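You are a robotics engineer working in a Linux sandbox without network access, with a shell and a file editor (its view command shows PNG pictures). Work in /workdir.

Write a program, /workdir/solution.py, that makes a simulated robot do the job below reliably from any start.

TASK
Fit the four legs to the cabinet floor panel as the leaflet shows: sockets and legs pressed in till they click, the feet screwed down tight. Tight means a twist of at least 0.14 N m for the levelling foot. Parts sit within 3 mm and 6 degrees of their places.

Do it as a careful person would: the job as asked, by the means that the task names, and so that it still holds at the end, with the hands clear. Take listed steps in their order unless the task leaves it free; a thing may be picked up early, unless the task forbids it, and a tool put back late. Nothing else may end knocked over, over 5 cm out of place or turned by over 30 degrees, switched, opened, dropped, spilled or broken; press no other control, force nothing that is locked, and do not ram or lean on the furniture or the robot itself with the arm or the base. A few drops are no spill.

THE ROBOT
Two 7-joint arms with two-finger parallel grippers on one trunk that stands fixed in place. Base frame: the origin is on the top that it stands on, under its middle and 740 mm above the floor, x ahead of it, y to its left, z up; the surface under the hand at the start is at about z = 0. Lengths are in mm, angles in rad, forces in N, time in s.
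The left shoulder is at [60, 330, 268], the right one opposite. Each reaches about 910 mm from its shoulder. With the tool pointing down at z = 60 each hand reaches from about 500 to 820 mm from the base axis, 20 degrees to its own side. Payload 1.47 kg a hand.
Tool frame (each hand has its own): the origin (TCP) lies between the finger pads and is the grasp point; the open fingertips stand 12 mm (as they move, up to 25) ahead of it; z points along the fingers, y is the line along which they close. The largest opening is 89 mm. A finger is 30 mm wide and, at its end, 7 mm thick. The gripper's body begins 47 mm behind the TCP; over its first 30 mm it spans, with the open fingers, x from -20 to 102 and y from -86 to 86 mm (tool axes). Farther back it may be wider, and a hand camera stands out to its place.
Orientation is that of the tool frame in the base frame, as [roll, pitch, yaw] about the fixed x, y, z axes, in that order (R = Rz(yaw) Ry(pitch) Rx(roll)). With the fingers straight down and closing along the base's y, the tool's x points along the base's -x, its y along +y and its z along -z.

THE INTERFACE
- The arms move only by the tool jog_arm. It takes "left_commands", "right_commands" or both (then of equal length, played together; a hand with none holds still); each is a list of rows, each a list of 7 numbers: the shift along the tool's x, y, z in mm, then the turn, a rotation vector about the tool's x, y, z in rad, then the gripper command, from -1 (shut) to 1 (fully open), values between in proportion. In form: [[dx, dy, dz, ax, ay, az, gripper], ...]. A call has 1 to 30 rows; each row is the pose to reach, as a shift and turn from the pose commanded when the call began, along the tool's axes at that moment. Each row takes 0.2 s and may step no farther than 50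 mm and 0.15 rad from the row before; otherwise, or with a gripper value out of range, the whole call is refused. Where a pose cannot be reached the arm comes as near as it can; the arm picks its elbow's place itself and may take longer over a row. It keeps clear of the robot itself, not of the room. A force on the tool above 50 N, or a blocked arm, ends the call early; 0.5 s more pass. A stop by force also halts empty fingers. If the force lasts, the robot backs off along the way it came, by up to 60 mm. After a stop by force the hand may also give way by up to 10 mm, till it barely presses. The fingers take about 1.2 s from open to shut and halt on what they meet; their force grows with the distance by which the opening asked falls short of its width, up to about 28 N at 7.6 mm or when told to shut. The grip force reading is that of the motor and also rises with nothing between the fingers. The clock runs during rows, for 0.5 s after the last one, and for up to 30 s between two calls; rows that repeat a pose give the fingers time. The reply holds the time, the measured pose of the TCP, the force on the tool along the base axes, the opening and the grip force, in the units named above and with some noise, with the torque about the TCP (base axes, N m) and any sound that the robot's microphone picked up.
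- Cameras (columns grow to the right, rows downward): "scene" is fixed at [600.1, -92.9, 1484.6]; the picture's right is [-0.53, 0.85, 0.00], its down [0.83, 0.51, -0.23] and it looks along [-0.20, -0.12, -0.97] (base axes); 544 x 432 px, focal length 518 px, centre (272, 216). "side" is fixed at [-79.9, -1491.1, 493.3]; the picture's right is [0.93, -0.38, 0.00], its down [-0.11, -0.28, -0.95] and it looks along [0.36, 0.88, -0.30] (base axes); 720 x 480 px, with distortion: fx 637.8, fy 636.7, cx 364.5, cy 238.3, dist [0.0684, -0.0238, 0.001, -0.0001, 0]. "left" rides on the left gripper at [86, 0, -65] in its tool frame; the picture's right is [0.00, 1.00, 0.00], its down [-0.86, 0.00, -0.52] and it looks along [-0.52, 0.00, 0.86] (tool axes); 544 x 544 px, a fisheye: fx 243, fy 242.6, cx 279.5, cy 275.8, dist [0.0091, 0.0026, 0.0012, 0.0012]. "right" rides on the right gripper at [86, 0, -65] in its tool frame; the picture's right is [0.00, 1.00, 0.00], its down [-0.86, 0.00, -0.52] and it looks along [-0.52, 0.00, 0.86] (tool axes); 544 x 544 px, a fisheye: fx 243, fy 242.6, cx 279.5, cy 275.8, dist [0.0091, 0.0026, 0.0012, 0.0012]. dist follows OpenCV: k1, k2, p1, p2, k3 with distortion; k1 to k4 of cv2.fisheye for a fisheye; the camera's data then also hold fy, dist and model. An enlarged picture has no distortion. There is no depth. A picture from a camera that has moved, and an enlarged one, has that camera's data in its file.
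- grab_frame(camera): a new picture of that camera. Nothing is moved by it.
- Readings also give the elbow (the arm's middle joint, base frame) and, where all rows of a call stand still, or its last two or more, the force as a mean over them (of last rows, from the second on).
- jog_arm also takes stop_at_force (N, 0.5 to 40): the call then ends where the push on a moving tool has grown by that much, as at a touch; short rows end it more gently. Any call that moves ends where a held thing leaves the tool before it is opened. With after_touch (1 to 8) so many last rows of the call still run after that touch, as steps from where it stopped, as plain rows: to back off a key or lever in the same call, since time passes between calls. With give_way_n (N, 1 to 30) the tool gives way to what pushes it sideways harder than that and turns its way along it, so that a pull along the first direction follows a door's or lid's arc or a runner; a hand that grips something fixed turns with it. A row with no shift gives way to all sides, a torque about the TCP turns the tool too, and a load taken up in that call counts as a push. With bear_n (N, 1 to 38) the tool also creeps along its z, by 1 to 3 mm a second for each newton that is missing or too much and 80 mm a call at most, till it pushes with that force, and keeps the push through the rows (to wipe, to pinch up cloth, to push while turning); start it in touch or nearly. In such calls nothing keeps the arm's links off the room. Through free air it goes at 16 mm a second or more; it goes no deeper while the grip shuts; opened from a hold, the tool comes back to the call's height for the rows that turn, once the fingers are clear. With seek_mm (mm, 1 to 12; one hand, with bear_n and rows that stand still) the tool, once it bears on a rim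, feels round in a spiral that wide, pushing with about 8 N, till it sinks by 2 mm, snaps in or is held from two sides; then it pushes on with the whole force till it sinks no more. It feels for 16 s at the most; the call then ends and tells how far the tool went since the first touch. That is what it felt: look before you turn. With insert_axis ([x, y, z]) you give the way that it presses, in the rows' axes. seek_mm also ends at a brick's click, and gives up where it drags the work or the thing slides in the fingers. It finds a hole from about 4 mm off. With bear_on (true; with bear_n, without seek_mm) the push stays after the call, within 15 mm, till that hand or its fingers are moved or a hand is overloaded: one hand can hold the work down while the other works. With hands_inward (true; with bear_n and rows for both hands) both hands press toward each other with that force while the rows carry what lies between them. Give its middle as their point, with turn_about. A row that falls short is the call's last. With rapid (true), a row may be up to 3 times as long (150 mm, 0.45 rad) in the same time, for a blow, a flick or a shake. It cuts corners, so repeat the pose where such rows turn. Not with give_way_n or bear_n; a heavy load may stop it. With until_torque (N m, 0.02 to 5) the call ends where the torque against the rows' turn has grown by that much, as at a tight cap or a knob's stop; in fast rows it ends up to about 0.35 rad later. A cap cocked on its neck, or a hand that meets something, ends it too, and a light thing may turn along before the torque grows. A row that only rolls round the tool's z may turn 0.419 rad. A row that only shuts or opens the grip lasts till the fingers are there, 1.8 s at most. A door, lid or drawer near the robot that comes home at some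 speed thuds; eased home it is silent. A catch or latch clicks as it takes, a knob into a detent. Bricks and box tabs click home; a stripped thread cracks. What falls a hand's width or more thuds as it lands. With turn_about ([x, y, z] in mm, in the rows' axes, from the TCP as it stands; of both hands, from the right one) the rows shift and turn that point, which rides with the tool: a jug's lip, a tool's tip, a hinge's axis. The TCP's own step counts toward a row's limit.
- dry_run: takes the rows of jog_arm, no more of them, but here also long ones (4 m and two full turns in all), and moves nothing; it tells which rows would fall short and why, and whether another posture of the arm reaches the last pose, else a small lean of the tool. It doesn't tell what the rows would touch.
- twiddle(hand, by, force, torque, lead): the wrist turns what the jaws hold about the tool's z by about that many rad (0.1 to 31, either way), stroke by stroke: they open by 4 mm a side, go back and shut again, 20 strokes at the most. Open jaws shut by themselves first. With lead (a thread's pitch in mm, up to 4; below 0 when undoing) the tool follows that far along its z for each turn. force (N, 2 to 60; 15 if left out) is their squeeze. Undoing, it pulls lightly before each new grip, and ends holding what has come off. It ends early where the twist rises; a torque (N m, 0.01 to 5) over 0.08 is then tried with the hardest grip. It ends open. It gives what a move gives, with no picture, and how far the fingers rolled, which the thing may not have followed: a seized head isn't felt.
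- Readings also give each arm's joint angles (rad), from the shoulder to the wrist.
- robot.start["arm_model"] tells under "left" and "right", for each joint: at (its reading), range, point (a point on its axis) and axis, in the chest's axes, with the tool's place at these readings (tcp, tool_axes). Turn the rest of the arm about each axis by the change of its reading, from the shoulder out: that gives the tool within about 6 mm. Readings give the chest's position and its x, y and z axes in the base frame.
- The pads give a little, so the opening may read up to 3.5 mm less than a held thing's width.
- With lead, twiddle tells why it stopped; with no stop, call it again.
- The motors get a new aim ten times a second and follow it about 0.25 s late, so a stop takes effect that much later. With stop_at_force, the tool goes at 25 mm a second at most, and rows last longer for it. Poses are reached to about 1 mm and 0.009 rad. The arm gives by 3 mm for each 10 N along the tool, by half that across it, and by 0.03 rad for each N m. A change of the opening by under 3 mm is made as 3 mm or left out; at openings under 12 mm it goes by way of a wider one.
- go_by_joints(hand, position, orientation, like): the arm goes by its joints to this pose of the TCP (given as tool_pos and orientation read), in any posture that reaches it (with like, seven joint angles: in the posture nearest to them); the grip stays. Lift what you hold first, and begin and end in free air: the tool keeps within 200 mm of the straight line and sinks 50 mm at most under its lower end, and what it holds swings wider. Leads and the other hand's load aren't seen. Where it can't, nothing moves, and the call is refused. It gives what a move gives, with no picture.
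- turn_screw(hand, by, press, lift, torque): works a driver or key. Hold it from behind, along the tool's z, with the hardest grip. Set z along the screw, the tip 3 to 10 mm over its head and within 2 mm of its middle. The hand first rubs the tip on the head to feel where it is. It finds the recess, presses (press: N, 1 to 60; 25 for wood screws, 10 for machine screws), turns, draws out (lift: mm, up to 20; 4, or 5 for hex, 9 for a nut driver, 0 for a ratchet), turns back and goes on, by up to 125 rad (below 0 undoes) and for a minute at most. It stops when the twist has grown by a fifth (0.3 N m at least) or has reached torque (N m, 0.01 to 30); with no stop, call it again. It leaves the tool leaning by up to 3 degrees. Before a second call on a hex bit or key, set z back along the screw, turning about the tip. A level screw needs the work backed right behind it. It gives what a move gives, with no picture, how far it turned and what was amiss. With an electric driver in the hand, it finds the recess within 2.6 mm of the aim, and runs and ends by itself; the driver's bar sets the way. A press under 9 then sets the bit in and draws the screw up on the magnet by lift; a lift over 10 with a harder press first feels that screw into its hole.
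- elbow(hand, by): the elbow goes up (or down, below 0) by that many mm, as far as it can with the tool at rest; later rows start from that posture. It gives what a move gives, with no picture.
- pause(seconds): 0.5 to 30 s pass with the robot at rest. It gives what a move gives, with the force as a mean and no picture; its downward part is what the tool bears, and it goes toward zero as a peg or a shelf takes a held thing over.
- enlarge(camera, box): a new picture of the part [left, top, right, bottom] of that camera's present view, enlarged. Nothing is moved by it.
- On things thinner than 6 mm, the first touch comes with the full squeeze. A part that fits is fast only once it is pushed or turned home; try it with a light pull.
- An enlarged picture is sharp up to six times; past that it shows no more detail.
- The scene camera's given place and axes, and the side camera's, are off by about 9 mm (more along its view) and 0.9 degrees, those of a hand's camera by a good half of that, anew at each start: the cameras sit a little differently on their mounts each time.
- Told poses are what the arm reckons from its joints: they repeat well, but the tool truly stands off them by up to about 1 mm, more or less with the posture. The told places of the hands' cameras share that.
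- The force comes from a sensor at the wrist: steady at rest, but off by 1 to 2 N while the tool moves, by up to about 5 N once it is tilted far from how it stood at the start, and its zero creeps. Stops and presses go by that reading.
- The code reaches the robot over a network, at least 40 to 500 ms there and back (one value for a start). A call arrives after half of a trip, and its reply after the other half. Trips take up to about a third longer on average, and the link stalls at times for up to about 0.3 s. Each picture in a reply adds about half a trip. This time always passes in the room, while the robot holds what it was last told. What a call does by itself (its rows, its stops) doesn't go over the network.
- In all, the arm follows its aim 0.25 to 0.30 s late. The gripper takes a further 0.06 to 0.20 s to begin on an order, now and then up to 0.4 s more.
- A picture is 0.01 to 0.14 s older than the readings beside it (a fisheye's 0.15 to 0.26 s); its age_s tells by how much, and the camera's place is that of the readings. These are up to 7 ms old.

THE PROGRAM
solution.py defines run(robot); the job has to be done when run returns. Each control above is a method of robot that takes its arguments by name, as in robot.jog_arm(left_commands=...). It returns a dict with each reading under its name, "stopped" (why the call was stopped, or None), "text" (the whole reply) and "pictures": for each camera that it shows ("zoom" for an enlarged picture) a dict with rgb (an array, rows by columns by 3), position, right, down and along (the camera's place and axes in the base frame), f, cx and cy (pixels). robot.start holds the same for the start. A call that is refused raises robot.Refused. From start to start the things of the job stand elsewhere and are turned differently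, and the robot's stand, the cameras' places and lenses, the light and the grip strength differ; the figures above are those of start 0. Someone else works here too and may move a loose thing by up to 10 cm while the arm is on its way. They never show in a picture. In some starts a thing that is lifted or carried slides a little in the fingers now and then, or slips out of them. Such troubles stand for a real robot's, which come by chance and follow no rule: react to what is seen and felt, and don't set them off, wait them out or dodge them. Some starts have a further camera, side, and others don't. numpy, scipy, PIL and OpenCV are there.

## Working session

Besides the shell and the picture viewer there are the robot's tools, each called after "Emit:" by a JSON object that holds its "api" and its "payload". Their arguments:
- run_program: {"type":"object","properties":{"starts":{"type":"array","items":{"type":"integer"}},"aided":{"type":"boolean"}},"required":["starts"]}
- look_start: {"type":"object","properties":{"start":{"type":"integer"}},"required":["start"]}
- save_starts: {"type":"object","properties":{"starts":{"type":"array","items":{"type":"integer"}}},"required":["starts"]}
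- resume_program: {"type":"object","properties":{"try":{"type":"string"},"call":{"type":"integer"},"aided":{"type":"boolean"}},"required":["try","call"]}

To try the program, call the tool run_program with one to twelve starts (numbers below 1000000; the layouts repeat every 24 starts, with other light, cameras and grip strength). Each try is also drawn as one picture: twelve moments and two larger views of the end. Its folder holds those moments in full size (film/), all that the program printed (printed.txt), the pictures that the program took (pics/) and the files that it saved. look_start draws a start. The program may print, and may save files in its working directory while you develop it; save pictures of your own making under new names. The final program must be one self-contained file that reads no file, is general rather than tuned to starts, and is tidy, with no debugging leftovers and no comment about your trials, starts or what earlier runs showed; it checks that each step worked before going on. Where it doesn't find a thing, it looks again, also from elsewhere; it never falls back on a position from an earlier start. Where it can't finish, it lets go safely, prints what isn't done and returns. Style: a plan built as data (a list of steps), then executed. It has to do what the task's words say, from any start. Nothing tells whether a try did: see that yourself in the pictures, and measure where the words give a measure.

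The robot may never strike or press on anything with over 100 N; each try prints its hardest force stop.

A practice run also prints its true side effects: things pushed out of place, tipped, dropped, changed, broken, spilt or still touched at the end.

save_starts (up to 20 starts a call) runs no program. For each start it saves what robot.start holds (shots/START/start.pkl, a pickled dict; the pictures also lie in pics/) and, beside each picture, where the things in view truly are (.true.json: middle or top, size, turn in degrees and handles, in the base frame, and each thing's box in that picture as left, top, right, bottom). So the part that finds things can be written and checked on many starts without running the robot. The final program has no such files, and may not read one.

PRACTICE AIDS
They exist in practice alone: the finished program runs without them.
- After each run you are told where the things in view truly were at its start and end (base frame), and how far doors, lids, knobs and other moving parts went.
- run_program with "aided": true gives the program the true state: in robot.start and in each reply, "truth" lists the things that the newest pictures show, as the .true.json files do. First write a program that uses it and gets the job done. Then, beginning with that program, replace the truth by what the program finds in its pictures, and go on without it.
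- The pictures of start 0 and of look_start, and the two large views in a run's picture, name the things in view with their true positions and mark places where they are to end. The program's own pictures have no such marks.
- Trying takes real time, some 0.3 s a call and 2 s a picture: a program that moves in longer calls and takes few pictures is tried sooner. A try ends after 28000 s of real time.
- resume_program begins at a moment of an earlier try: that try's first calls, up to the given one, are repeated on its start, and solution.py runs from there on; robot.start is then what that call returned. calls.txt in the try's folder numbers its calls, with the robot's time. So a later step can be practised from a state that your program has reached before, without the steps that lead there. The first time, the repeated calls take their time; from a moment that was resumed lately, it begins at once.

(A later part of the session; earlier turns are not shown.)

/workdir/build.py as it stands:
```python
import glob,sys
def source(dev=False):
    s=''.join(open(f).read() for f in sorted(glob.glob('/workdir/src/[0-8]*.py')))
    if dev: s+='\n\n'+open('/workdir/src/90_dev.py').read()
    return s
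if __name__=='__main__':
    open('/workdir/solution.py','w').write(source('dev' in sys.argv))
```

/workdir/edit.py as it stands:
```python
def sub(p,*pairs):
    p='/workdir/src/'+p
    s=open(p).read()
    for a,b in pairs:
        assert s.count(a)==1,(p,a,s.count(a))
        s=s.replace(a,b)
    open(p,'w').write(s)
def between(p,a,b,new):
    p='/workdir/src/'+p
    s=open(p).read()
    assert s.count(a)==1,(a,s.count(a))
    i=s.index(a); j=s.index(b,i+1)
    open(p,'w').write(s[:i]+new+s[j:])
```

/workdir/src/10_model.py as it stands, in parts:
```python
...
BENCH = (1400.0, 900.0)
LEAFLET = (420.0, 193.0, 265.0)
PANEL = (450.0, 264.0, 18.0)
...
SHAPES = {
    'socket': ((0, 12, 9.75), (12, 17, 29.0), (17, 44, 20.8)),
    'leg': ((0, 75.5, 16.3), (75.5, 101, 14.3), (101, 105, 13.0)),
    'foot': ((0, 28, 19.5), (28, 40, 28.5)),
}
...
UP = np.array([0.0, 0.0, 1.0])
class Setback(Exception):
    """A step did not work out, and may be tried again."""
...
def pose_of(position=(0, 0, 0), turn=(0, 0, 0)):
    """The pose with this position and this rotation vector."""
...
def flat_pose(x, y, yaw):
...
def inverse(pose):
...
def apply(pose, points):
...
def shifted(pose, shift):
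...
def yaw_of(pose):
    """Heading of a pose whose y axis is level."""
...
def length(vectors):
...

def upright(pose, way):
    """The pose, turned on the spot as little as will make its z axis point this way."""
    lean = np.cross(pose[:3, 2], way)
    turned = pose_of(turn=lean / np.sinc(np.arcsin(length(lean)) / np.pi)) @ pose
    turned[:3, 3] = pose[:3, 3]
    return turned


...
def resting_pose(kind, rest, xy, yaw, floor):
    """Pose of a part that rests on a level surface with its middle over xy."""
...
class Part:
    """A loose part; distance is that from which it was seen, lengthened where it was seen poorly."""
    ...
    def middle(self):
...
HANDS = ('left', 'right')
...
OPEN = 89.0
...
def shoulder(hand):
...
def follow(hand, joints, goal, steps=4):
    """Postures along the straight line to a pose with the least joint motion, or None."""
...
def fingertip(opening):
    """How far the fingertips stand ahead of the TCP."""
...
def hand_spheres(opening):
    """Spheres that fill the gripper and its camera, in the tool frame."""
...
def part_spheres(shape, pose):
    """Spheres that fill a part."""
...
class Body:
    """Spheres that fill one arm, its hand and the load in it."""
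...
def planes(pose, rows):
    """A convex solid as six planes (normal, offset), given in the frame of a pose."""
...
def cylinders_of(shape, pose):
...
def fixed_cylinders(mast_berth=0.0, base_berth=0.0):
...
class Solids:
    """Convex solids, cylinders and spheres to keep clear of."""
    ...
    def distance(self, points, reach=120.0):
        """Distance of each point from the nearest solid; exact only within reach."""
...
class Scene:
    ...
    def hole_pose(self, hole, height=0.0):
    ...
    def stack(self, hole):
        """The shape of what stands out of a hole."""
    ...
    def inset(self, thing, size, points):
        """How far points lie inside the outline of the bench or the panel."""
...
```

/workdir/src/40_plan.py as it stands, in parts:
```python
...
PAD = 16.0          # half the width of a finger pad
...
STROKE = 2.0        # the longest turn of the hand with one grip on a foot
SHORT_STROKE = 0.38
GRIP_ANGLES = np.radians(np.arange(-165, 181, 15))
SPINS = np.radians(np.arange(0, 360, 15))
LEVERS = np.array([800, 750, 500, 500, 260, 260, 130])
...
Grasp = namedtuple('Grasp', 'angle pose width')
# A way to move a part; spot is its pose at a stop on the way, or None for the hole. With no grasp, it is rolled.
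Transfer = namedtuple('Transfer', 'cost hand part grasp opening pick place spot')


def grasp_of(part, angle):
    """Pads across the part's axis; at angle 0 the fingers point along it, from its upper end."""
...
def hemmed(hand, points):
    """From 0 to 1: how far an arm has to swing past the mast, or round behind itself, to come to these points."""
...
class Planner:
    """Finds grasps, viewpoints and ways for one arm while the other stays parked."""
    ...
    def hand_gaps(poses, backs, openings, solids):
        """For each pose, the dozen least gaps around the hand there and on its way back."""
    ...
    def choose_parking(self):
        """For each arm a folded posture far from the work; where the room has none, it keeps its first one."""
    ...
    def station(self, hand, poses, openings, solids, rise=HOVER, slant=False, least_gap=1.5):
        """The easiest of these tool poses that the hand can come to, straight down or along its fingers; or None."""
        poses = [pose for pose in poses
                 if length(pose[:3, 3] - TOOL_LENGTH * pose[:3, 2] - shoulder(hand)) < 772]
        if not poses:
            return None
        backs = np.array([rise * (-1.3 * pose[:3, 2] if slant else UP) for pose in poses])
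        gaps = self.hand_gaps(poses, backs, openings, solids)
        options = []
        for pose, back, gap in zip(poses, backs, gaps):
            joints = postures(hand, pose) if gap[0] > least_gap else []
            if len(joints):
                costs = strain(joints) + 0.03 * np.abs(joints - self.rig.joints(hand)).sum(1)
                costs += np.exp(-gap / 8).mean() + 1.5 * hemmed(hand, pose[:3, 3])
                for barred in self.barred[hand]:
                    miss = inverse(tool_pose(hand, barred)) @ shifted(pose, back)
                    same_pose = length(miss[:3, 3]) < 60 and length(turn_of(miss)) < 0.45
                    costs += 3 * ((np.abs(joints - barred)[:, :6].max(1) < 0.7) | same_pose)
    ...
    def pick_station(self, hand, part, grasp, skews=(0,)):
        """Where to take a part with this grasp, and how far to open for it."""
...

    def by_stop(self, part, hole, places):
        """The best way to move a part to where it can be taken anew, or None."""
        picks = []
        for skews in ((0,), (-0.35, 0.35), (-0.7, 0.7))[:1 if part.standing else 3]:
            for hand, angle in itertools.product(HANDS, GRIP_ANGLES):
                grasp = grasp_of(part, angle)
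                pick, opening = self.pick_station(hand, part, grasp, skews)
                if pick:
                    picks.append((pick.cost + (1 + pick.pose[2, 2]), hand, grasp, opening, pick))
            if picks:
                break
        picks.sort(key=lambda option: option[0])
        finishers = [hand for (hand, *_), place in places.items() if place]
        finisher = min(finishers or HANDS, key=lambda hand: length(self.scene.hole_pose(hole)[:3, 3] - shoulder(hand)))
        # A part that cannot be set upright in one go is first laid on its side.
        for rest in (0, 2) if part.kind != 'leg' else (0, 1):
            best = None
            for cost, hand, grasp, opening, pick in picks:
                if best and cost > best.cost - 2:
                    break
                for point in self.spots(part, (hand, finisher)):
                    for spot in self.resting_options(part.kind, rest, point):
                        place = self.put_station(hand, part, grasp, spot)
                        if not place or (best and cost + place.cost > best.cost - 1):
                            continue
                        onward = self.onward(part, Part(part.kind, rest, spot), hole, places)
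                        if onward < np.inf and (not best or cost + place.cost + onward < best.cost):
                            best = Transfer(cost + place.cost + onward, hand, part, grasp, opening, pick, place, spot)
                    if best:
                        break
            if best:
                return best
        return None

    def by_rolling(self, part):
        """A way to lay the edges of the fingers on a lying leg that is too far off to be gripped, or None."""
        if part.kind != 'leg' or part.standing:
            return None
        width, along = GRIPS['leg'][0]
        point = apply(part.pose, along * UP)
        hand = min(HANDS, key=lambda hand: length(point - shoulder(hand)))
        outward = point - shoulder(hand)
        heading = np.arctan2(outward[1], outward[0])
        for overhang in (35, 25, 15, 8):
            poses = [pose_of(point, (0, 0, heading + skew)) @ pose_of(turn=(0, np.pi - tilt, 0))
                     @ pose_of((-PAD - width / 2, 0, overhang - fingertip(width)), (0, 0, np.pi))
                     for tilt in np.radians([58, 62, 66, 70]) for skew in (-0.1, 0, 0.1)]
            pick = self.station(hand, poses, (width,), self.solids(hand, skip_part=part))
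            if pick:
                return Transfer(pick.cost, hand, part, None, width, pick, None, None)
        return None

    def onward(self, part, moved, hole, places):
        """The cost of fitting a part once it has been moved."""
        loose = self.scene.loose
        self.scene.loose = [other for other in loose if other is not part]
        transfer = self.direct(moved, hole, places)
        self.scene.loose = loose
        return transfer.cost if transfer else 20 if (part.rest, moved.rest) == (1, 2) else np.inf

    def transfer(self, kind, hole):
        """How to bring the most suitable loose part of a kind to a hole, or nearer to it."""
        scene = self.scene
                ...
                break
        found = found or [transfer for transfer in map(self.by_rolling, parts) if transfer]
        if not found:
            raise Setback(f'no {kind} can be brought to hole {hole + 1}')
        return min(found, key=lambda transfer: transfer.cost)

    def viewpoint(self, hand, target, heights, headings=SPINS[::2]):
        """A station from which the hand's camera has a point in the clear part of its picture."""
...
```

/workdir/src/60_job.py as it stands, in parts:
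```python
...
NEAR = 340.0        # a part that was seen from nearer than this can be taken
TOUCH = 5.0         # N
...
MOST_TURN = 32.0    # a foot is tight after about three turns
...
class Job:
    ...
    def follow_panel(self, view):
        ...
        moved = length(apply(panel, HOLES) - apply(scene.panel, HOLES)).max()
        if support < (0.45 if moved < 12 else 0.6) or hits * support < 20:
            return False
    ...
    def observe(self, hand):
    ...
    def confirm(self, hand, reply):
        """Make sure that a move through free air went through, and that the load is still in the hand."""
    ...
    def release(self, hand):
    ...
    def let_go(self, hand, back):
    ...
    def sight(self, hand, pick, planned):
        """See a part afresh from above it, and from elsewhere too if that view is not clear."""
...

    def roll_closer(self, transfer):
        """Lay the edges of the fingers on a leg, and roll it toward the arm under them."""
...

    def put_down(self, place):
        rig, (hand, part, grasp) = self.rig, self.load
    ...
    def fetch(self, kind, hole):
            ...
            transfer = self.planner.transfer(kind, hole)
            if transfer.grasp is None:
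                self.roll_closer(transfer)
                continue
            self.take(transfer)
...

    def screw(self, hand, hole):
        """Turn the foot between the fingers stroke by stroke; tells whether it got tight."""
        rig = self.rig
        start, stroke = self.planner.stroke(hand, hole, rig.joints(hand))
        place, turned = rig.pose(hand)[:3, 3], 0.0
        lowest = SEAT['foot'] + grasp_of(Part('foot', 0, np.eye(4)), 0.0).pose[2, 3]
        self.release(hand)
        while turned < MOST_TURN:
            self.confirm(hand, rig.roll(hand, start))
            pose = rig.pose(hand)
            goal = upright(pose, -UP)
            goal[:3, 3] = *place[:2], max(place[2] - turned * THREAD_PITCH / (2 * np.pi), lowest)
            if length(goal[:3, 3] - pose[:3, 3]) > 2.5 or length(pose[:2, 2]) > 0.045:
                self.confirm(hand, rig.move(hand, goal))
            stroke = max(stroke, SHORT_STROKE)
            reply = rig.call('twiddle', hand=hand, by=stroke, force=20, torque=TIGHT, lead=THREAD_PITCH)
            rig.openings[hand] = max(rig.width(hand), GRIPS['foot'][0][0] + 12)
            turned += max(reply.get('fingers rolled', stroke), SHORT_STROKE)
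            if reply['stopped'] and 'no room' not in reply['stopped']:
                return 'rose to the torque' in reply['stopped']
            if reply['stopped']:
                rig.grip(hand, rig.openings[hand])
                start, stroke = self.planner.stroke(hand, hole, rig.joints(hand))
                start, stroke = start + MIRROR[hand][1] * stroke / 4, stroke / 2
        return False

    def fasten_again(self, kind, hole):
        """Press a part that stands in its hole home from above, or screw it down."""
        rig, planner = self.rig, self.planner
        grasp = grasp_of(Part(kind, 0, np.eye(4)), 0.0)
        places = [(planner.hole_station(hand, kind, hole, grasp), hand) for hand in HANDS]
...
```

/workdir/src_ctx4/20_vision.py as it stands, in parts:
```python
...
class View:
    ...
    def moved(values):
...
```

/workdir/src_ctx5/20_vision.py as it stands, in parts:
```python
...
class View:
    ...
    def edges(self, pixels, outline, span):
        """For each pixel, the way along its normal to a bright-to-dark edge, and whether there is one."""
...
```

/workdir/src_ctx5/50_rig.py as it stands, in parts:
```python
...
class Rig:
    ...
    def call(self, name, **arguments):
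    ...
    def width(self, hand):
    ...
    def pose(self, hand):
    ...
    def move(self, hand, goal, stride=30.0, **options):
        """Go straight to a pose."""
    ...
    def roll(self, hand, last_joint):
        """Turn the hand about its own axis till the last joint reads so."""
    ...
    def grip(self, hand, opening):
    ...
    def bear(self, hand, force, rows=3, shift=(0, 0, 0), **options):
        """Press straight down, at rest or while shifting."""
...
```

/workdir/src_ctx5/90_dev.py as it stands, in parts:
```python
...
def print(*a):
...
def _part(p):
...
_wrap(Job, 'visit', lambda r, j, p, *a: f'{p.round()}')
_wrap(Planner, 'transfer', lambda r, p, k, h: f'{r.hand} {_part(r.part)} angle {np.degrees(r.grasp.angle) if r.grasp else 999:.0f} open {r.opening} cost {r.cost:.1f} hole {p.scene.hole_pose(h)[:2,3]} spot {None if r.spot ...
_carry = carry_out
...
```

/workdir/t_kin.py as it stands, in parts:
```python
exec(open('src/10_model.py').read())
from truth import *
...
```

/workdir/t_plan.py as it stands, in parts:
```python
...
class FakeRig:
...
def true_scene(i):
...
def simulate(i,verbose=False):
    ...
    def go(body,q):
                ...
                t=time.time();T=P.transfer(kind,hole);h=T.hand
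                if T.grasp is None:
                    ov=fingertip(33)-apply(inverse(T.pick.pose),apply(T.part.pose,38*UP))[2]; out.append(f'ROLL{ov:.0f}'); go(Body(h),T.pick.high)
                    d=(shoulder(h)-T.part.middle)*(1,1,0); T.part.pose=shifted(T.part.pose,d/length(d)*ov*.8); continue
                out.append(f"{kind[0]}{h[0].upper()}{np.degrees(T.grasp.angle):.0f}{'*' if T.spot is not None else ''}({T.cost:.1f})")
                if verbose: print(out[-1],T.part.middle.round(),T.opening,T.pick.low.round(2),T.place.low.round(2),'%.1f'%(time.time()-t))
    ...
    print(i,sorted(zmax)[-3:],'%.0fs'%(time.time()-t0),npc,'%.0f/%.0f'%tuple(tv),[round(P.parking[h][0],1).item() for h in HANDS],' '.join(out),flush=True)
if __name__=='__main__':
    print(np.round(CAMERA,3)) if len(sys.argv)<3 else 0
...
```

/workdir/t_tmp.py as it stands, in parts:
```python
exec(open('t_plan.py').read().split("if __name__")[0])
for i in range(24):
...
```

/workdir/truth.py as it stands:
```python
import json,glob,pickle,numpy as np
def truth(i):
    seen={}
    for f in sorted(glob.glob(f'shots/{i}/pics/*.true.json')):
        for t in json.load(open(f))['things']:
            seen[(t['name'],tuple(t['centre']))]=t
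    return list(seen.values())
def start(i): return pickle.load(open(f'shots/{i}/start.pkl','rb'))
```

```bash
cd /workdir; cp -r src src_ctx6; python3 - <<'E'
from edit import *
sub('40_plan.py',
("""# A way to move a part; spot is its pose at a stop on the way, or None for the hole. With no grasp, it is rolled.
Transfer = namedtuple('Transfer', 'cost hand part grasp opening pick place spot')
""","""# A way to carry a part; spot is its pose at a stop on the way, or None for the hole.
Transfer = namedtuple('Transfer', 'cost hand part grasp opening pick place spot')
# A way to move a part that cannot be gripped: the hand's shift, from beside the part or bearing on it.
Nudge = namedtuple('Nudge', 'cost hand part opening pick shift bearing')
"""),
("""        gaps = self.hand_gaps(poses, backs, openings, solids)
        options = []
""","""        # The hand comes and leaves wide open.
        gaps = np.minimum(self.hand_gaps(poses, backs, openings, solids),
                          self.hand_gaps(map(shifted, poses, backs), 0 * backs, (OPEN,), solids))
        options = []
"""),
("""                return Transfer(pick.cost, hand, part, None, width, pick, None, None)
        return None
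""","""                fingers = pick.pose[:3, 2]
                shift = -(fingers + fingers * (1, 1, 0) / length(fingers[:2])) * overhang
                return Nudge(pick.cost, hand, part, width, pick, shift, True)
        return None

    def pushes(self, part):
        \"\"\"Straight pushes that leave a part lying freer, as (how cramped it lies then, shift); the best first.\"\"\"
        scene, solids = self.scene, self.scene.solids(skip_part=part)
        spheres = part_spheres(part.shape, shifted(part.pose, 5 * UP))
        around = np.array([reach * level(heading) for heading in SPINS[::3] for reach in (8, 16, 24, 32)])

        def gaps(shifts):
            return (solids.distance(spheres[:, :3] + shifts[:, None]) - spheres[:, 3]).min(1)

        def cramp(shift):
            point = part.middle + shift
            return (4 * (gaps(shift + around) < 0).mean() + 3 * np.exp(-solids.distance(point + 140 * UP) / 50)
                    + min(((length((point - shoulder(hand))[:2]) - 420) / 350) ** 4 + hemmed(hand, point)
                          for hand in HANDS))

        options = []
        for heading, reach in itertools.product(SPINS[::2 if part.standing else 6], (40, 70, 100)):
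            shift = reach * level(yaw_of(part.pose) + heading)
            way, end = gaps(np.linspace(0, 1, 11)[:, None] * shift), part.middle + shift
            if (way.min() > min(way[0], 2) - 4 and scene.inset(scene.bench, BENCH, end) > 70
                    and scene.floor(end + 0.3 * shift) == scene.floor(part.middle)):
                options.append((cramp(shift) + reach / 500, shift))
        return sorted((option for option in options if option[0] < cramp(np.zeros(3))), key=lambda option: option[0])

    def by_pushing(self, part):
        \"\"\"A way to push a part out of a tight place with the shut fingers, or None.\"\"\"
        spheres = part_spheres(part.shape, part.pose)
        for cost, shift in self.pushes(part):
            way = shift / length(shift)
            run_up = 18 * way
            start = part.middle + way * ((spheres[:, :3] - part.middle) @ way - spheres[:, 3]).min() - run_up
            poses = [pose_of((*start[:2], floor + 4 + PAD * abs(np.sin(tilt))), (0, 0, np.arctan2(-way[0], way[1]) + spin))
                     @ pose_of(turn=(0, np.pi - tilt, 0)) @ pose_of(-fingertip(0) * UP)
                     for floor in {self.scene.floor(part.middle), PANEL[2]} for spin in (0, np.pi)
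                     for tilt in (0, -0.4, 0.4, -0.8, 0.8)]
            for hand in sorted(HANDS, key=lambda hand: length(part.middle - shoulder(hand))):
                solids = self.solids(hand, skip_part=part)
                clear = self.hand_gaps(poses, [shift + run_up] * len(poses), (0,), solids)[:, 0] > 1.5
                pick = self.station(hand, itertools.compress(poses, clear), (0,), self.solids(hand))
                joints = pick and follow(hand, pick.low, shifted(pick.pose, shift + run_up))
                if joints is not None and Body(hand, 0).gaps(solids, joints)[0].min() > 9:
                    return Nudge(cost, hand, part, 0.0, pick, shift + run_up / 2, False)
        return None
"""),
("""        found = found or [transfer for transfer in map(self.by_rolling, parts) if transfer]
        if not found:
            raise Setback(f'no {kind} can be brought to hole {hole + 1}')
        return min(found, key=lambda transfer: transfer.cost)
""","""        if found:
            return min(found, key=lambda transfer: transfer.cost)
        neighbours = [other for other in scene.loose if other not in parts
                      and any(length(other.middle - part.middle) < 110 for part in parts)]
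        nudges = itertools.chain(map(self.by_pushing, parts), map(self.by_rolling, parts),
                                 map(self.by_pushing, neighbours))
        for nudge in filter(None, nudges):
            return nudge
        raise Setback(f'no {kind} can be brought to hole {hole + 1}')
"""),
)
sub('10_model.py',
("""def upright(pose, way):""","""def level(heading):
    return np.array([np.cos(heading), np.sin(heading), 0])


def upright(pose, way):"""))
between('60_job.py',"    def roll_closer(self, transfer):","    def put_down(",'''    def nudge(self, nudge):
        """Push a part aside with the fingers, or roll it closer under their edges."""
        rig, hand, planned, pick = self.rig, nudge.hand, nudge.part, nudge.pick
        part = self.sight(hand, pick, planned)
        if length(part.pose[:3, 3] - planned.pose[:3, 3]) > 15:
            return
        goal = shifted(pick.pose, part.middle - planned.middle)
        rig.openings[hand] = nudge.opening
        rig.move(hand, shifted(goal, 0.5 * pick.back), stride=6)
        if nudge.bearing:
            if rig.move(hand, shifted(goal, -6 * UP), stride=3, stop_at_force=TOUCH - 2)['stopped']:
                rig.bear(hand, TOUCH - 1, rows=20, shift=nudge.shift)
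        elif not rig.move(hand, goal, stop_at_force=TOUCH)['stopped']:
            rig.shift(hand, nudge.shift, stride=4, stop_at_force=TOUCH)
        self.let_go(hand, pick.back)
        part.distance = 1.2 * NEAR
        rig.grip(hand, OPEN)
        self.observe(hand)

''')
sub('60_job.py',("""            if transfer.grasp is None:
                self.roll_closer(transfer)
""","""            if isinstance(transfer, Nudge):
                self.nudge(transfer)
"""))
E
cat > t_drop.py <<'E'
exec(open('t_plan.py').read().split("if __name__")[0])
import collections
rng=np.random.default_rng(int(sys.argv[1]));stats=collections.Counter()
def real_gap(sc,part):
    s=part_spheres(part.shape,shifted(part.pose,1.0*UP))
    S=sc.solids()
    cyl=fixed_cylinders()
    for o in sc.loose: cyl+=cylinders_of(o.shape,o.pose)
    for h in range(4): cyl+=cylinders_of(sc.stack(h),sc.hole_pose(h))
    w,d,hh=LEAFLET
    conv=[planes(sc.leaflet,[(1,0,0,w/2),(-1,0,0,w/2),(0,0,1,hh),(0,-1,0.46,d/2),(0,1,0,d/2)]),planes(sc.bench,[(0,-1,0,-BENCH[1]/2)])]
    if sc.floor(part.middle)==0: conv.append(planes(sc.panel,[(1,0,0,225),(-1,0,0,225),(0,1,0,132),(0,-1,0,132),(0,0,1,18)]))
    return (Solids(conv,cyl,np.zeros((0,4))).distance(s[:,:3])-s[:,3]).min()
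for n in range(int(sys.argv[2])):
    i=rng.integers(24);sc=true_scene(i);rig=FakeRig(start(i));P=Planner(sc,rig);P.choose_parking()
    for h in HANDS: rig.q[h]=P.parking[h]
    kinds=list(SHAPES);kind=kinds[rng.choice(3,p=[.25,.5,.25])];hole=rng.integers(4)
    for k in kinds[:kinds.index(kind)]:
        for f in sc.fitted: f.append(k)
    mine=[p for p in sc.loose if p.kind==kind]
    if not mine: continue
    origin=mine[rng.integers(len(mine))].middle
    sc.loose=[p for p in sc.loose if kinds.index(p.kind)>kinds.index(kind)]
    for h in range(4):
        if h!=hole: sc.fitted[h].append(kind)
    for _ in range(300):
        s=rng.random();xy=(origin*s+(1-s)*sc.hole_pose(hole)[:3,3])[:2]+rng.normal(size=2)*40
        rest=0 if kind=='leg' else rng.integers(3);yaw=rng.random()*6.28;floor=sc.floor((*xy,0))
        mk=lambda xy,yaw:Part(kind,rest,resting_pose(kind,rest,xy,yaw,floor))
        if real_gap(sc,mk(xy,yaw))<0 or (floor>0 and sc.inset(sc.panel,PANEL,(*xy,0))<30): continue
        u=level(yaw+np.pi/2)[:2];hit=False
        for _ in range(75):
            if floor>0 and sc.inset(sc.panel,PANEL,(*(xy+2*u),0))<15: break
            if real_gap(sc,mk(xy+2*u,yaw))<0: hit=True;break
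            xy=xy+2*u
        if hit and sc.inset(sc.bench,BENCH,(*xy,0))>40: break
    else: continue
    if kind=='leg' and floor==0 and sc.inset(sc.panel,PANEL,(*xy,0))>-50 and rng.random()<.7:
        loc=apply(inverse(sc.panel),(*xy,0));ax=int(np.argmax(np.abs(loc[:2])-(225,132)));loc[ax]=np.sign(loc[ax])*((225,132)[ax]+17)
        x2=apply(sc.panel,loc)[:2];y2=yaw_of(sc.panel)+np.pi/2*(1-ax)+np.pi*rng.integers(2)
        if real_gap(sc,mk(x2,y2))>-1: xy,yaw=x2,y2
    part=mk(xy,yaw);sc.loose.append(part);out=[];t0=time.time()
    what='panel' if -55<sc.inset(sc.panel,PANEL,part.middle)<0 else 'onpanel' if floor else 'leaflet' if sc.inset(sc.leaflet,LEAFLET,part.middle)>-55 else 'base' if min(length((part.middle-shoulder(h))[:2]) for h in HANDS)<130 else 'mast' if length(part.middle[:2])<120 else 'part'
    try:
        for _ in range(7):
            T=P.transfer(kind,hole)
            if isinstance(T,Nudge):
                out.append(('roll' if T.bearing else 'push')+('' if T.part.kind==kind else '-nb')+f'{length(T.shift):.0f}')
                sh=T.shift*(1,1,0);T.part.pose=shifted(T.part.pose,sh*(0.4 if T.bearing else 1-9/length(sh)));continue
            out.append('direct' if T.spot is None else 'stop');break
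        else: out.append('FAIL')
    except Setback: out.append('FAIL')
    stats[(what,'FAIL' if out[-1]=='FAIL' else 'nudged' if len(out)>1 else 'ok')]+=1
    if len(out)>1 or out[-1]=='FAIL': print(n,i,kind,rest,hole,what,xy.round(),round(np.degrees(yaw)),out,'%.0fs'%(time.time()-t0),flush=True)
print(sorted(stats.items()))
E
export OMP_NUM_THREADS=1 OPENBLAS_NUM_THREADS=1; (timeout 560 python3 t_drop.py 1 50 > p1.txt 2>&1 &) ; timeout 560 python3 t_drop.py 2 50 > p2.txt 2>&1; sleep 5; cat p1.txt p2.txt
```

```text
0 11 foot 2 2 panel [298. 325.] 194 ['push79', 'stop'] 1s
1 18 leg 0 1 leaflet [583. -80.] 261 ['FAIL'] 1s
7 12 leg 0 3 panel [ 551. -411.] 229 ['push49', 'direct'] 1s
10 21 foot 2 3 onpanel [ 406. -114.] 348 ['push49', 'FAIL'] 3s
11 13 leg 0 3 panel [505. 149.] -35 ['push49', 'direct'] 2s
16 10 leg 0 1 panel [489. 372.] -90 ['push49', 'direct'] 1s
19 2 leg 0 1 onpanel [246. 131.] 112 ['push49', 'direct'] 1s
20 20 leg 0 2 onpanel [563. 217.] 334 ['push79', 'direct'] 1s
24 2 foot 2 3 panel [253.  42.] 48 ['push79', 'stop'] 2s
26 8 foot 2 3 onpanel [306. 407.] 100 ['FAIL'] 1s
32 3 foot 2 3 onpanel [ 418. -412.] 267 ['FAIL'] 1s
35 12 leg 0 3 leaflet [380. 115.] 307 ['push109', 'push109', 'direct'] 2s
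37 23 leg 0 2 panel [ 403. -494.] 8 ['push79', 'direct'] 1s
44 9 leg 0 2 onpanel [ 391. -399.] 253 ['push109', 'direct'] 2s
46 19 foot 2 0 onpanel [397. 310.] 294 ['push49', 'FAIL'] 1s
7 13 leg 0 3 leaflet [503.  54.] 242 ['roll29', 'stop'] 3s
8 17 leg 0 3 panel [ 391. -147.] 0 ['push49', 'direct'] 2s
16 16 leg 0 0 panel [217. -50.] -90 ['push49', 'direct'] 2s
19 14 foot 2 2 panel [365. 308.] 255 ['push109', 'stop'] 1s
29 0 leg 0 2 panel [355.  13.] 182 ['push79', 'direct'] 1s
32 6 leg 0 3 part [ 35. 583.] 156 ['push49', 'direct'] 2s
33 1 leg 0 2 part [121. 568.] 99 ['push109', 'direct'] 1s
37 0 leg 0 2 panel [305.  11.] 182 ['push79', 'direct'] 2s
38 16 leg 0 0 panel [ 285. -491.] 0 ['push109', 'direct'] 1s
44 9 foot 2 2 panel [227.   8.] 222 ['push109', 'stop'] 2s
[(('base', 'ok'), 1), (('leaflet', 'nudged'), 1), (('leaflet', 'ok'), 2), (('mast', 'ok'), 3), (('onpanel', 'ok'), 10), (('panel', 'nudged'), 7), (('panel', 'ok'), 19), (('part', 'nudged'), 2), (('part', 'ok'), 5)]
```

```bash
cd /workdir; sleep 20; tail -3 p1.txt
```

```text
44 9 leg 0 2 onpanel [ 391. -399.] 253 ['push109', 'direct'] 2s
46 19 foot 2 0 onpanel [397. 310.] 294 ['push49', 'FAIL'] 1s
[(('base', 'ok'), 2), (('leaflet', 'FAIL'), 1), (('leaflet', 'nudged'), 1), (('leaflet', 'ok'), 3), (('mast', 'ok'), 1), (('onpanel', 'FAIL'), 4), (('onpanel', 'nudged'), 3), (('onpanel', 'ok'), 11), (('panel', 'nudged'), 6), (('panel', 'ok'), 12), (('part', 'ok'), 6)]
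```

```bash
cd /workdir; export OMP_NUM_THREADS=1 OPENBLAS_NUM_THREADS=1; cat > t_tmp.py <<'E'
exec(open('t_plan.py').read().split("if __name__")[0])
for i,kind,rest,hole,xy,yaw in ((21,'foot',2,3,(406,-114),348),(8,'foot',2,3,(306,407),100),(3,'foot',2,3,(418,-412),267),(19,'foot',2,0,(397,310),294),(18,'leg',0,1,(583,-80),261)):
    sc=true_scene(i);rig=FakeRig(start(i));P=Planner(sc,rig);P.choose_parking()
    for h in HANDS: rig.q[h]=P.parking[h]
    kinds=list(SHAPES)
    for k in kinds[:kinds.index(kind)]:
        for f in sc.fitted: f.append(k)
    sc.loose=[p for p in sc.loose if kinds.index(p.kind)>kinds.index(kind)]
    for h in range(4):
        if h!=hole: sc.fitted[h].append(kind)
    part=Part(kind,rest,resting_pose(kind,rest,xy,np.radians(yaw),sc.floor((*xy,0))));sc.loose.append(part)
    print(i,'local',apply(inverse(sc.panel),part.middle).round(),np.degrees(yaw_of(part.pose)-yaw_of(sc.panel)).round(),'leaflet',apply(inverse(sc.leaflet),part.middle).round(),np.degrees(yaw_of(part.pose)-yaw_of(sc.leaflet)).round())
    for step in range(2):
        picks=[(h[0],round(np.degrees(a))) for h in HANDS for a in GRIP_ANGLES if P.pick_station(h,part,grasp_of(part,a))[0]]
        print('  picks',picks)
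        print('  pushes',[(round(c,1),s[:2].round().tolist()) for c,s in P.pushes(part)])
        N=P.by_pushing(part)
        if not N: break
        part.pose=shifted(part.pose,N.shift*(1-9/length(N.shift)))
E
python3 t_tmp.py
```

```text
21 local [-142.   43.   43.] 79.0 leaflet [-289. -250.   43.] 73.0
  picks []
  pushes [(np.float64(0.5), [-21.0, -98.0]), (np.float64(0.6), [-15.0, -68.0]), (np.float64(0.8), [-8.0, -39.0]), (np.float64(0.8), [-39.0, 8.0]), (np.float64(1.7), [-68.0, 15.0])]
  picks []
  pushes [(np.float64(0.5), [-21.0, -98.0]), (np.float64(0.5), [-15.0, -68.0]), (np.float64(0.6), [-8.0, -39.0])]
8 local [-157.  -34.   43.] 190.0 leaflet [-267. -330.   43.] 189.0
  picks [('l', 120), ('l', 135), ('r', 120), ('r', 135)]
  pushes [(np.float64(0.5), [17.0, -98.0]), (np.float64(0.7), [12.0, -69.0]), (np.float64(0.9), [39.0, 7.0]), (np.float64(1.0), [7.0, -39.0]), (np.float64(2.4), [69.0, 12.0])]
3 local [147.  40.  43.] -0.0 leaflet [  84. -235.   43.] -0.0
  picks [('l', 120), ('l', 135), ('r', 120), ('r', 135)]
  pushes [(np.float64(0.5), [5.0, 100.0]), (np.float64(0.6), [4.0, 70.0]), (np.float64(0.8), [-40.0, 2.0]), (np.float64(0.9), [2.0, 40.0]), (np.float64(1.6), [-70.0, 4.0])]
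19 local [-201.   42.   43.] 23.0 leaflet [-119. -267.   43.] 28.0
  picks [('l', -120), ('l', 120), ('l', 135), ('l', 150)]
  pushes [(np.float64(1.0), [-37.0, -16.0]), (np.float64(1.6), [-64.0, -28.0])]
  picks [('l', -120), ('l', 120), ('l', 135), ('l', 150)]
  pushes [(np.float64(0.9), [41.0, -91.0])]
18 local [130. 243.  16.] -9.0 leaflet [  85. -118.   16.] -17.0
  picks []
  pushes [(np.float64(0.6), [-40.0, 6.0]), (np.float64(1.0), [-16.0, -99.0]), (np.float64(1.1), [-69.0, 11.0]), (np.float64(1.6), [-11.0, -69.0]), (np.float64(2.4), [-6.0, -40.0])]
```

```bash
cd /workdir; python3 - <<'E'
from edit import *
between('40_plan.py',"    def by_pushing(self, part):","    def onward(",'''    def by_pushing(self, part):
        """A way to push a part out of a tight place with the shut fingers, or None."""
        spheres, fingers = part_spheres(part.shape, part.pose), hand_spheres(0)
        for cost, shift in self.pushes(part):
            way = shift / length(shift)
            behind = part.middle + way * ((spheres[:, :3] - part.middle) @ way - spheres[:, 3]).min()
            poses = []
            for lean, side, spin in itertools.product((0, 0.5, 0.9), (0, -0.6, 0.6), SPINS[::6]):
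                pose = (flat_pose(0, 0, np.arctan2(way[1], way[0])) @ pose_of(turn=(side, -lean, 0))
                        @ flat_pose(0, 0, spin) @ pose_of(turn=(0, np.pi, 0)) @ pose_of(-fingertip(0) * UP))
                centres = apply(pose, fingers[:, :3])
                ahead = (centres @ way + fingers[:, 3])[centres[:, 2] < 40].max()
                lowest = (centres[:, 2] - fingers[:, 3]).min()
                poses += [shifted(pose, (*(behind - (ahead + RUN_UP) * way)[:2], floor + 3 - lowest))
                          for floor in {self.scene.floor(part.middle), PANEL[2]}]
            shift = shift + RUN_UP * way
            for hand in sorted(HANDS, key=lambda hand: length(part.middle - shoulder(hand))):
                solids = self.solids(hand, skip_part=part)
                clear = self.hand_gaps(poses, [shift] * len(poses), (0,), solids)[:, 0] > 1.5
                for slant in (False, True):
                    pick = self.station(hand, itertools.compress(poses, clear), (0,), self.solids(hand), slant=slant)
                    joints = pick and follow(hand, pick.low, shifted(pick.pose, shift))
                    if joints is not None and Body(hand, 0).gaps(solids, joints)[0].min() > 9:
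                        return Nudge(cost, hand, part, 0.0, pick, shift, False)
        return None

''')
sub('40_plan.py',
("SHORT_STROKE = 0.38\n","SHORT_STROKE = 0.38\nRUN_UP = 7.0        # the fingers come down this far behind a part that they are to push\n"),
("""    def by_stop(self, part, hole, places):
        \"\"\"The best way to move a part to where it can be taken anew, or None.\"\"\"
""","""    def by_stop(self, part, hole=None, places=None):
        \"\"\"The best way to move a part to where it can be taken for a hole, or to any free spot; or None.\"\"\"
"""),
("""        finishers = [hand for (hand, *_), place in places.items() if place]
        finisher = min(finishers or HANDS, key=lambda hand: length(self.scene.hole_pose(hole)[:3, 3] - shoulder(hand)))
""","""        target = part.middle if hole is None else self.scene.hole_pose(hole)[:3, 3]
        finishers = [hand for (hand, *_), place in (places or {}).items() if place]
        finisher = min(finishers or HANDS, key=lambda hand: length(target - shoulder(hand)))
"""),
("""                        onward = self.onward(part, Part(part.kind, rest, spot), hole, places)
""","""                        onward = self.onward(part, Part(part.kind, rest, spot), hole, places)
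"""),
("""        \"\"\"The cost of fitting a part once it has been moved.\"\"\"
        loose = self.scene.loose
""","""        \"\"\"The cost of fitting a part once it has been moved; with no hole, any real change will do.\"\"\"
        if hole is None:
            return 0 if moved.rest != part.rest or length(moved.middle - part.middle) > 60 else np.inf
        loose = self.scene.loose
"""),
("return transfer.cost if transfer else 20 if (part.rest, moved.rest) == (1, 2) else np.inf","return transfer.cost if transfer else np.inf"),
)
between('40_plan.py',"        neighbours = [other for other in scene.loose if other not in parts","    def viewpoint(",'''        if places and not any(places.values()):
            raise Setback(f'no hand reaches hole {hole + 1}')
        return self.way_out(parts)

    def way_out(self, parts):
        """How to move one of these parts, or what lies in its way, where none can be taken as it lies."""
        neighbours = [other for other in self.scene.loose if other not in parts
                      and any(length(other.middle - part.middle) < 110 for part in parts)]
        for way, part in (*itertools.product((self.by_stop, self.by_pushing, self.by_rolling), parts),
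                          *itertools.product((self.by_stop, self.by_pushing), neighbours)):
            move = way(part)
            if move:
                return move
        raise Setback(f'no {parts[0].kind} can be got hold of')

''')
E
python3 - <<'E'
s=open('/workdir/t_drop.py').read()
s=s.replace("out.append('direct' if T.spot is None else 'stop');break","""out.append('direct' if T.spot is None else 'stop'+('' if T.part.kind==kind else '-nb'))
            if T.spot is None: break
            T.part.pose=T.spot;T.part.rest=int(np.argmin(np.abs(np.sin(RESTS[T.part.kind])-T.spot[2,2])))""").replace("1-9/length","1-7/length").replace("'nudged' if len(out)>1","'nudged' if 'push' in str(out) or 'roll' in str(out)").replace("if len(out)>1 or out[-1]=='FAIL'","if len(out)>3 or out[-1]=='FAIL' or 'nb' in str(out) or 'roll' in str(out)")
open('/workdir/t_drop.py','w').write(s)
E
export OMP_NUM_THREADS=1 OPENBLAS_NUM_THREADS=1; (timeout 540 python3 t_drop.py 1 200 > p1.txt 2>&1 &) ; timeout 540 python3 t_drop.py 2 200 > p2.txt 2>&1; sleep 25; cat p1.txt p2.txt
```

```text
1 18 leg 0 1 leaflet [583. -80.] 261 ['FAIL'] 1s
24 2 foot 2 3 panel [253.  42.] 48 ['stop', 'stop', 'stop', 'direct'] 7s
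62 23 leg 0 0 leaflet [ 548. -348.] 255 ['roll16', 'push107', 'direct'] 2s
74 10 leg 0 3 leaflet [589.  94.] 262 ['FAIL'] 1s
78 4 leg 0 1 panel [496.  -8.] 88 ['push77', 'push47', 'push107', 'roll29', 'push77', 'roll48', 'roll67', 'FAIL'] 9s
106 14 foot 1 2 mast [ 77. -18.] 47 ['push107', 'stop', 'stop', 'direct'] 5s
120 0 leg 0 3 base [ 110. -401.] 15 ['push77', 'FAIL'] 2s
149 23 leg 0 3 leaflet [570. -62.] 263 ['push77', 'push107', 'push107', 'push107', 'direct'] 6s
168 0 leg 0 2 panel [ 152. -258.] -88 ['FAIL'] 2s
173 13 leg 0 3 leaflet [746. 249.] 248 ['roll49', 'stop', 'direct'] 4s
[(('base', 'FAIL'), 1), (('base', 'nudged'), 1), (('base', 'ok'), 5), (('leaflet', 'FAIL'), 2), (('leaflet', 'nudged'), 5), (('leaflet', 'ok'), 10), (('mast', 'nudged'), 2), (('mast', 'ok'), 4), (('onpanel', 'nudged'), 10), (('onpanel', 'ok'), 54), (('panel', 'FAIL'), 2), (('panel', 'nudged'), 20), (('panel', 'ok'), 55), (('part', 'nudged'), 4), (('part', 'ok'), 25)]
7 13 leg 0 3 leaflet [503.  54.] 242 ['roll29', 'stop', 'direct'] 3s
106 8 leg 0 3 panel [191. 358.] 90 ['push47', 'push107', 'push47', 'stop', 'direct'] 6s
134 16 foot 1 2 leaflet [545.  76.] 187 ['push107', 'stop', 'stop', 'direct'] 4s
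160 1 foot 1 0 onpanel [354. 165.] 212 ['stop', 'stop', 'stop', 'direct'] 11s
187 6 foot 1 0 panel [229.  51.] 36 ['stop', 'stop', 'stop', 'direct'] 11s
195 11 foot 1 3 leaflet [ 569. -220.] 23 ['push107', 'stop', 'stop', 'direct'] 4s
[(('base', 'nudged'), 3), (('base', 'ok'), 7), (('leaflet', 'nudged'), 8), (('leaflet', 'ok'), 9), (('mast', 'ok'), 5), (('onpanel', 'nudged'), 4), (('onpanel', 'ok'), 47), (('panel', 'nudged'), 23), (('panel', 'ok'), 54), (('part', 'nudged'), 7), (('part', 'ok'), 33)]
```

```bash
cd /workdir; python3 - <<'E'
from edit import *
between('60_job.py',"    def screw(self, hand, hole):","    def fasten_again(",'''    def screw(self, hand, hole):
        """Turn the foot between the fingers stroke by stroke; tells whether it got tight."""
        rig = self.rig
        start, stroke = self.planner.stroke(hand, hole, rig.joints(hand))
        place, turned, lean = rig.pose(hand)[:3, 3], 0.0, 0.0
        outward = level(np.arctan2(*(place - shoulder(hand))[1::-1]))
        lowest = SEAT['foot'] + grasp_of(Part('foot', 0, np.eye(4)), 0.0).pose[2, 3]
        self.release(hand)
        while turned < MOST_TURN:
            self.confirm(hand, rig.roll(hand, start))
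            pose = rig.pose(hand)
            goal = upright(pose, -np.cos(lean) * UP - np.sin(lean) * outward)
            goal[:3, 3] = *place[:2], max(place[2] - turned * THREAD_PITCH / (2 * np.pi), lowest)
            if length(goal[:3, 3] - pose[:3, 3]) > 2.5 or length(goal[:3, 2] - pose[:3, 2]) > 0.045 - lean / 2:
                self.confirm(hand, rig.move(hand, goal))
            stroke = max(stroke, SHORT_STROKE)
            reply = rig.call('twiddle', hand=hand, by=stroke, force=20, torque=TIGHT, lead=THREAD_PITCH)
            rig.openings[hand] = max(rig.width(hand), GRIPS['foot'][0][0] + 12)
            turned += max(reply.get('fingers rolled', stroke), SHORT_STROKE)
            if reply['stopped'] and 'no room' not in reply['stopped']:
                return 'rose to the torque' in reply['stopped']
            if reply['stopped']:
                # Shorter strokes, and a slight lean away from the arm's base, give the wrist room.
                rig.grip(hand, rig.openings[hand])
                start, stroke = self.planner.stroke(hand, hole, rig.joints(hand))
                start, stroke = start + MIRROR[hand][1] * stroke / 4, stroke / 2
                lean = min(lean + 0.03, 0.06)
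        return False

''')
sub('60_job.py',("(0.45 if moved < 12 else 0.6)","(0.4 if moved < 5 else 0.45 if moved < 12 else 0.6)"))
s=open('t_plan.py').read()
a=s.index("                if T.grasp is None:");b=s.index("                out.append(f\"{kind[0]}")
s=s[:a]+"""                if isinstance(T,Nudge):
                    out.append(('ROLL' if T.bearing else 'PUSH')+f'{length(T.shift):.0f}'); go(Body(h),T.pick.high)
                    T.part.pose=shifted(T.part.pose,T.shift*(1,1,0)*(.4 if T.bearing else .9)); continue
"""+s[b:]
open('t_plan.py','w').write(s)
s=open('src/90_dev.py').read()
s=s.replace("""lambda r, p, k, h: f'{r.hand} {_part(r.part)} angle""","""lambda r, p, k, h: f'NUDGE {r.hand} {_part(r.part)} shift {r.shift} bearing {r.bearing}' if isinstance(r, Nudge) else f'{r.hand} {_part(r.part)} angle""")
open('src/90_dev.py','w').write(s)
E
export OMP_NUM_THREADS=1 OPENBLAS_NUM_THREADS=1; (timeout 540 python3 t_plan.py 0 1 2 3 4 5 6 7 8 9 10 11 > p1.txt 2>&1 &) ; timeout 540 python3 t_plan.py 12 13 14 15 16 17 18 19 20 21 22 23 > p2.txt 2>&1; sleep 20; cat p1.txt p2.txt | cut -c1-330
```

```text
0 [313, 315, 318] 3s 42 46/44 [-0.5, -1.5] sR0(1.2) sR0(1.0) sR0(1.2) sR-30(1.8) lR-45(2.1) lR-45(1.0) lR-60(1.2) lR-45(1.7) fR0(0.7) fL0(0.7) fL0(0.7) fR0(1.9)
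1 [313, 313, 315] 5s 54 59/54 [-1.8, -0.5] sL0(1.4) sL0(1.0) sL-15(1.6) sR15(2.7) lL-45(1.2) lL-45(1.3) lL-60(3.3) lL-45(1.0) fL0(1.0) fL0(0.7) fL0(2.1) fR0(0.9)
2 [313, 313, 315] 5s 45 51/49 [-1.9, -0.5] sR0(1.1) sL0(1.2) sL-30(1.8) sR-15(2.7) lR-45(1.1) lL-105*(2.9) lL-45(1.2) lL-45(1.1) lL-60(1.6) fL0(0.7) fL0(0.8) fL0(1.5) fL0(1.0)
3 [313, 313, 320] 4s 45 51/50 [-0.5, -1.4] sR0(1.1) sR-15(1.7) sR0(1.1) sR-30(1.8) lR-45(2.2) lL-45(1.2) lR-60(2.0) lR-45(1.2) fR0(0.7) fL0(0.8) fL0(0.8) fR0(1.0)
4 [329, 329, 339] 4s 47 57/55 [-1.1, -0.5] sL0(1.1) sL0(1.0) sL-15(1.5) sR-30(2.1) lL-45(1.3) lL-45(1.1) lR-30(1.5) lL-45(1.5) fL0(0.6) fL0(1.1) fL0(1.7) fL0(0.7)
5 [331, 337, 342] 6s 55 67/63 [-0.8, -0.5] sL-15(1.6) sR15(1.5) sR-15(2.0) sL-15(2.2) lL-45(1.2) lR-45(1.3) lL-60(2.3) lR-45(1.3) fR0(0.6) fL0(0.7) fL0(1.1) fR0(1.0)
6 [313, 313, 313] 4s 48 47/46 [-2.0, -0.5] sL-15(1.5) sL0(1.2) sL-30(1.9) sR-15(1.3) lL-45(1.2) lL-45(1.2) lL-45(1.3) lL75(2.9) fL0(1.0) fL0(0.9) fL0(2.1) fL0(1.3)
7 [313, 313, 370] 5s 51 61/58 [-1.6, -0.5] sL0(1.1) sL0(1.3) sL-30(2.0) sR-15(1.6) lR75(2.4) lL135*(4.6) lR-45(1.6) lL-45(1.2) lL-45(1.2) fL0(0.7) fL0(0.7) fL0(1.0) fL0(0.9)
8 [333, 359, 418] 5s 54 57/52 [-1.5, -0.5] sL0(1.3) sL0(1.1) sL-15(1.7) sR0(1.3) lL-45(1.2) lL-60(1.6) lL-45(1.1) lL-45(3.1) fL0(0.7) fL0(0.7) fL0(3.1) fL-45*(2.6) fL0(0.9)
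9 [313, 313, 319] 4s 38 45/45 [-0.5, -1.5] sR0(1.1) sR0(1.0) sR0(1.1) sR-30(1.9) lR-45(1.1) lL-45(1.4) lR-45(1.3) lR-60(1.7) fR0(0.7) fR0(0.7) fR0(1.6) fR0(1.6)
10 [313, 317, 328] 6s 47 63/62 [-1.5, -0.5] sR-15(1.5) sL0(1.1) sL-30(1.8) sR-15(2.0) lL-45(1.3) lL-105*(3.4) lL-45(1.5) lL-45(1.0) lR-60(1.8) fL0(0.8) fL0(0.7) fL0(1.4) fL0(1.2)
11 [325, 346, 360] 7s 55 72/70 [-0.7, -0.5] sR0(1.3) sL0(1.1) sR15(1.5) sL-15(1.6) lR-45(1.2) lL-60(3.1) lL-60(1.7) lL-60(1.6) fR0(0.8) fL0(1.3) fR30*(3.1) fR0(0.7) fR0(1.5)
12 [313, 316, 338] 7s 53 62/62 [0.2, -1.3] sR15(1.4) sR0(1.3) sL-15(2.0) sR0(1.1) lR75(2.4) lL-45(1.5) lL-45(1.2) lR-45(1.2) fR0(0.6) fL0(0.9) fL-30*(3.5) fR0(1.4) fR15*(1.7) fR0(0.6)
13 [327, 333, 335] 6s 65 77/74 [-1.7, 0.1] sL30(1.8) sL0(1.1) sL-30(2.1) sR0(1.4) lL-45(1.2) lL-45(1.2) lR-45(1.5) lL-60(1.5) fL15*(1.6) fL0(0.6) fL0(0.8) fL0(1.5) fR-15*(1.6) fL0(0.8)
14 [331, 339, 340] 4s 56 66/63 [-0.7, -0.5] sR0(1.1) sL0(1.1) sL-30(1.9) sL-15(1.4) lR-45(1.3) lL-45(1.1) lL-45(1.3) lR-30(1.7) fL0(0.7) fL0(1.4) fR0(1.2) fL0(1.0)
15 [327, 341, 448] 7s 69 78/75 [0.0, -1.7] sL0(1.1) sL-45(3.7) sR0(1.4) sR0(1.0) lL-45(1.4) lR-60(1.7) lR-45(1.2) lR105*(2.6) lR-45(1.2) fL0(0.9) fR0(5.2) fR0(1.2) fR45*(2.0) fR0(0.7)
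16 [313, 313, 323] 3s 41 46/45 [-0.5, -1.4] sR0(1.3) sR0(1.0) sR0(1.1) sR-15(1.6) lR-60(1.4) lL-45(1.3) lR-45(1.2) lR-45(1.2) fR0(0.7) fL0(0.7) fL0(0.6) fR0(1.2)
17 [313, 313, 328] 4s 39 45/43 [-0.8, -0.5] sR-15(1.4) sL-15(1.4) sL-15(1.7) sL-30(1.7) lR-45(1.1) lL75(2.5) lL-45(1.4) lL-45(1.3) fL0(0.6) fL0(0.8) fL0(1.3) fL0(1.4)
18 [320, 325, 333] 6s 45 54/54 [-0.7, -0.5] sR0(1.1) sL0(1.3) sR15(1.4) sR-15(1.6) lR-45(1.1) lL-60(1.7) lL-45(1.1) lL-105*(2.9) lL-45(1.2) fR0(0.7) fL0(0.9) fL0(3.7) fL0(0.7)
19 [330, 334, 418] 5s 48 61/61 [-0.9, -0.5] sR0(1.2) sL-15(1.4) sL-30(2.1) sR-30(1.9) lR-45(1.2) lL-45(1.5) lL-30(1.6) lL-60(1.4) fR0(0.7) fL0(0.8) fL0(1.4) fR0(2.8)
20 [313, 314, 320] 3s 48 52/50 [-1.5, 0.1] sR-30(2.7) sL-15(1.8) sL0(0.9) sL0(1.1) lR-45(1.3) lR-30(1.3) lL-60(1.4) lL-45(1.0) fL0(1.6) fL0(0.8) fL0(0.6) fL0(0.7)
21 [313, 315, 320] 6s 50 55/53 [-0.5, -1.5] sR0(1.2) sR0(1.0) sR-15(1.6) sR-15(1.6) lR-45(1.3) lR-60(1.3) lL135*(4.7) lR-60(1.7) lR-45(1.2) fR0(0.7) fL0(0.7) fL0(0.7) fR0(1.5)
22 [336, 336, 336] 16s 68 66/61 [-0.8, 0.6] sL-45(4.9) sL-30(2.2) sL45(2.2) sL0(1.0) lL-120*(3.1) lL105*(3.4) lR-45(1.4) lR-60(1.5) lR-45(1.2) ROLL49 ROLL67 lR135*(3.7) lR-45(1.2) fL0(1.1) fL0(0.7) fR0(1.0) fL0(0.7)
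23 [313, 313, 313] 4s 42 47/43 [-0.5, -1.7] sR0(1.2) sR0(1.0) sR-15(1.3) sR-15(1.6) lR-45(1.3) lR-45(1.2) lR90(3.1) lR-60(1.6) fR0(0.7) fL0(0.7) fL0(0.8) fR0(2.0)
```

```bash
cd /workdir; cat build.py; cat > hook_push.py <<'E'

_pushed = set()
_transfer = Planner.transfer
def _forced(self, kind, hole):
    if (kind, hole) not in _pushed:
        _pushed.add((kind, hole))
        part = [p for p in self.scene.loose if p.kind == kind][0]
        old = Planner.pushes
        def pushes(self, part):
            solids = self.scene.solids(skip_part=part); sp = part_spheres(part.shape, shifted(part.pose, 5 * UP)); out = []
            for h in np.roll(SPINS[::6], hole):
                s = 70 * level(yaw_of(part.pose) + h)
                if min((solids.distance(sp[:, :3] + k * s) - sp[:, 3]).min() for k in np.linspace(0, 1.5, 12)) > 2: out.append((1, s))
            return out
        Planner.pushes = pushes
        n = self.by_pushing(part); Planner.pushes = old
        if n:
            print(f'    FORCED {n.hand} {_part(part)} shift {n.shift} tip {n.pick.pose[:3,2]} x {n.pick.pose[:3,0]}')
            return n
    return _transfer(self, kind, hole)
Planner.transfer = _forced
PLAN[:] = PLAN[:4] + [PLAN[i] for i in (4, 5, 8, 9, 12, 13)]
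E
python3 build.py dev; cat hook_push.py >> solution.py
```

```text
import glob,sys
def source(dev=False):
    s=''.join(open(f).read() for f in sorted(glob.glob('/workdir/src/[0-8]*.py')))
    if dev: s+='\n\n'+open('/workdir/src/90_dev.py').read()
    return s
if __name__=='__main__':
    open('/workdir/solution.py','w').write(source('dev' in sys.argv))
```

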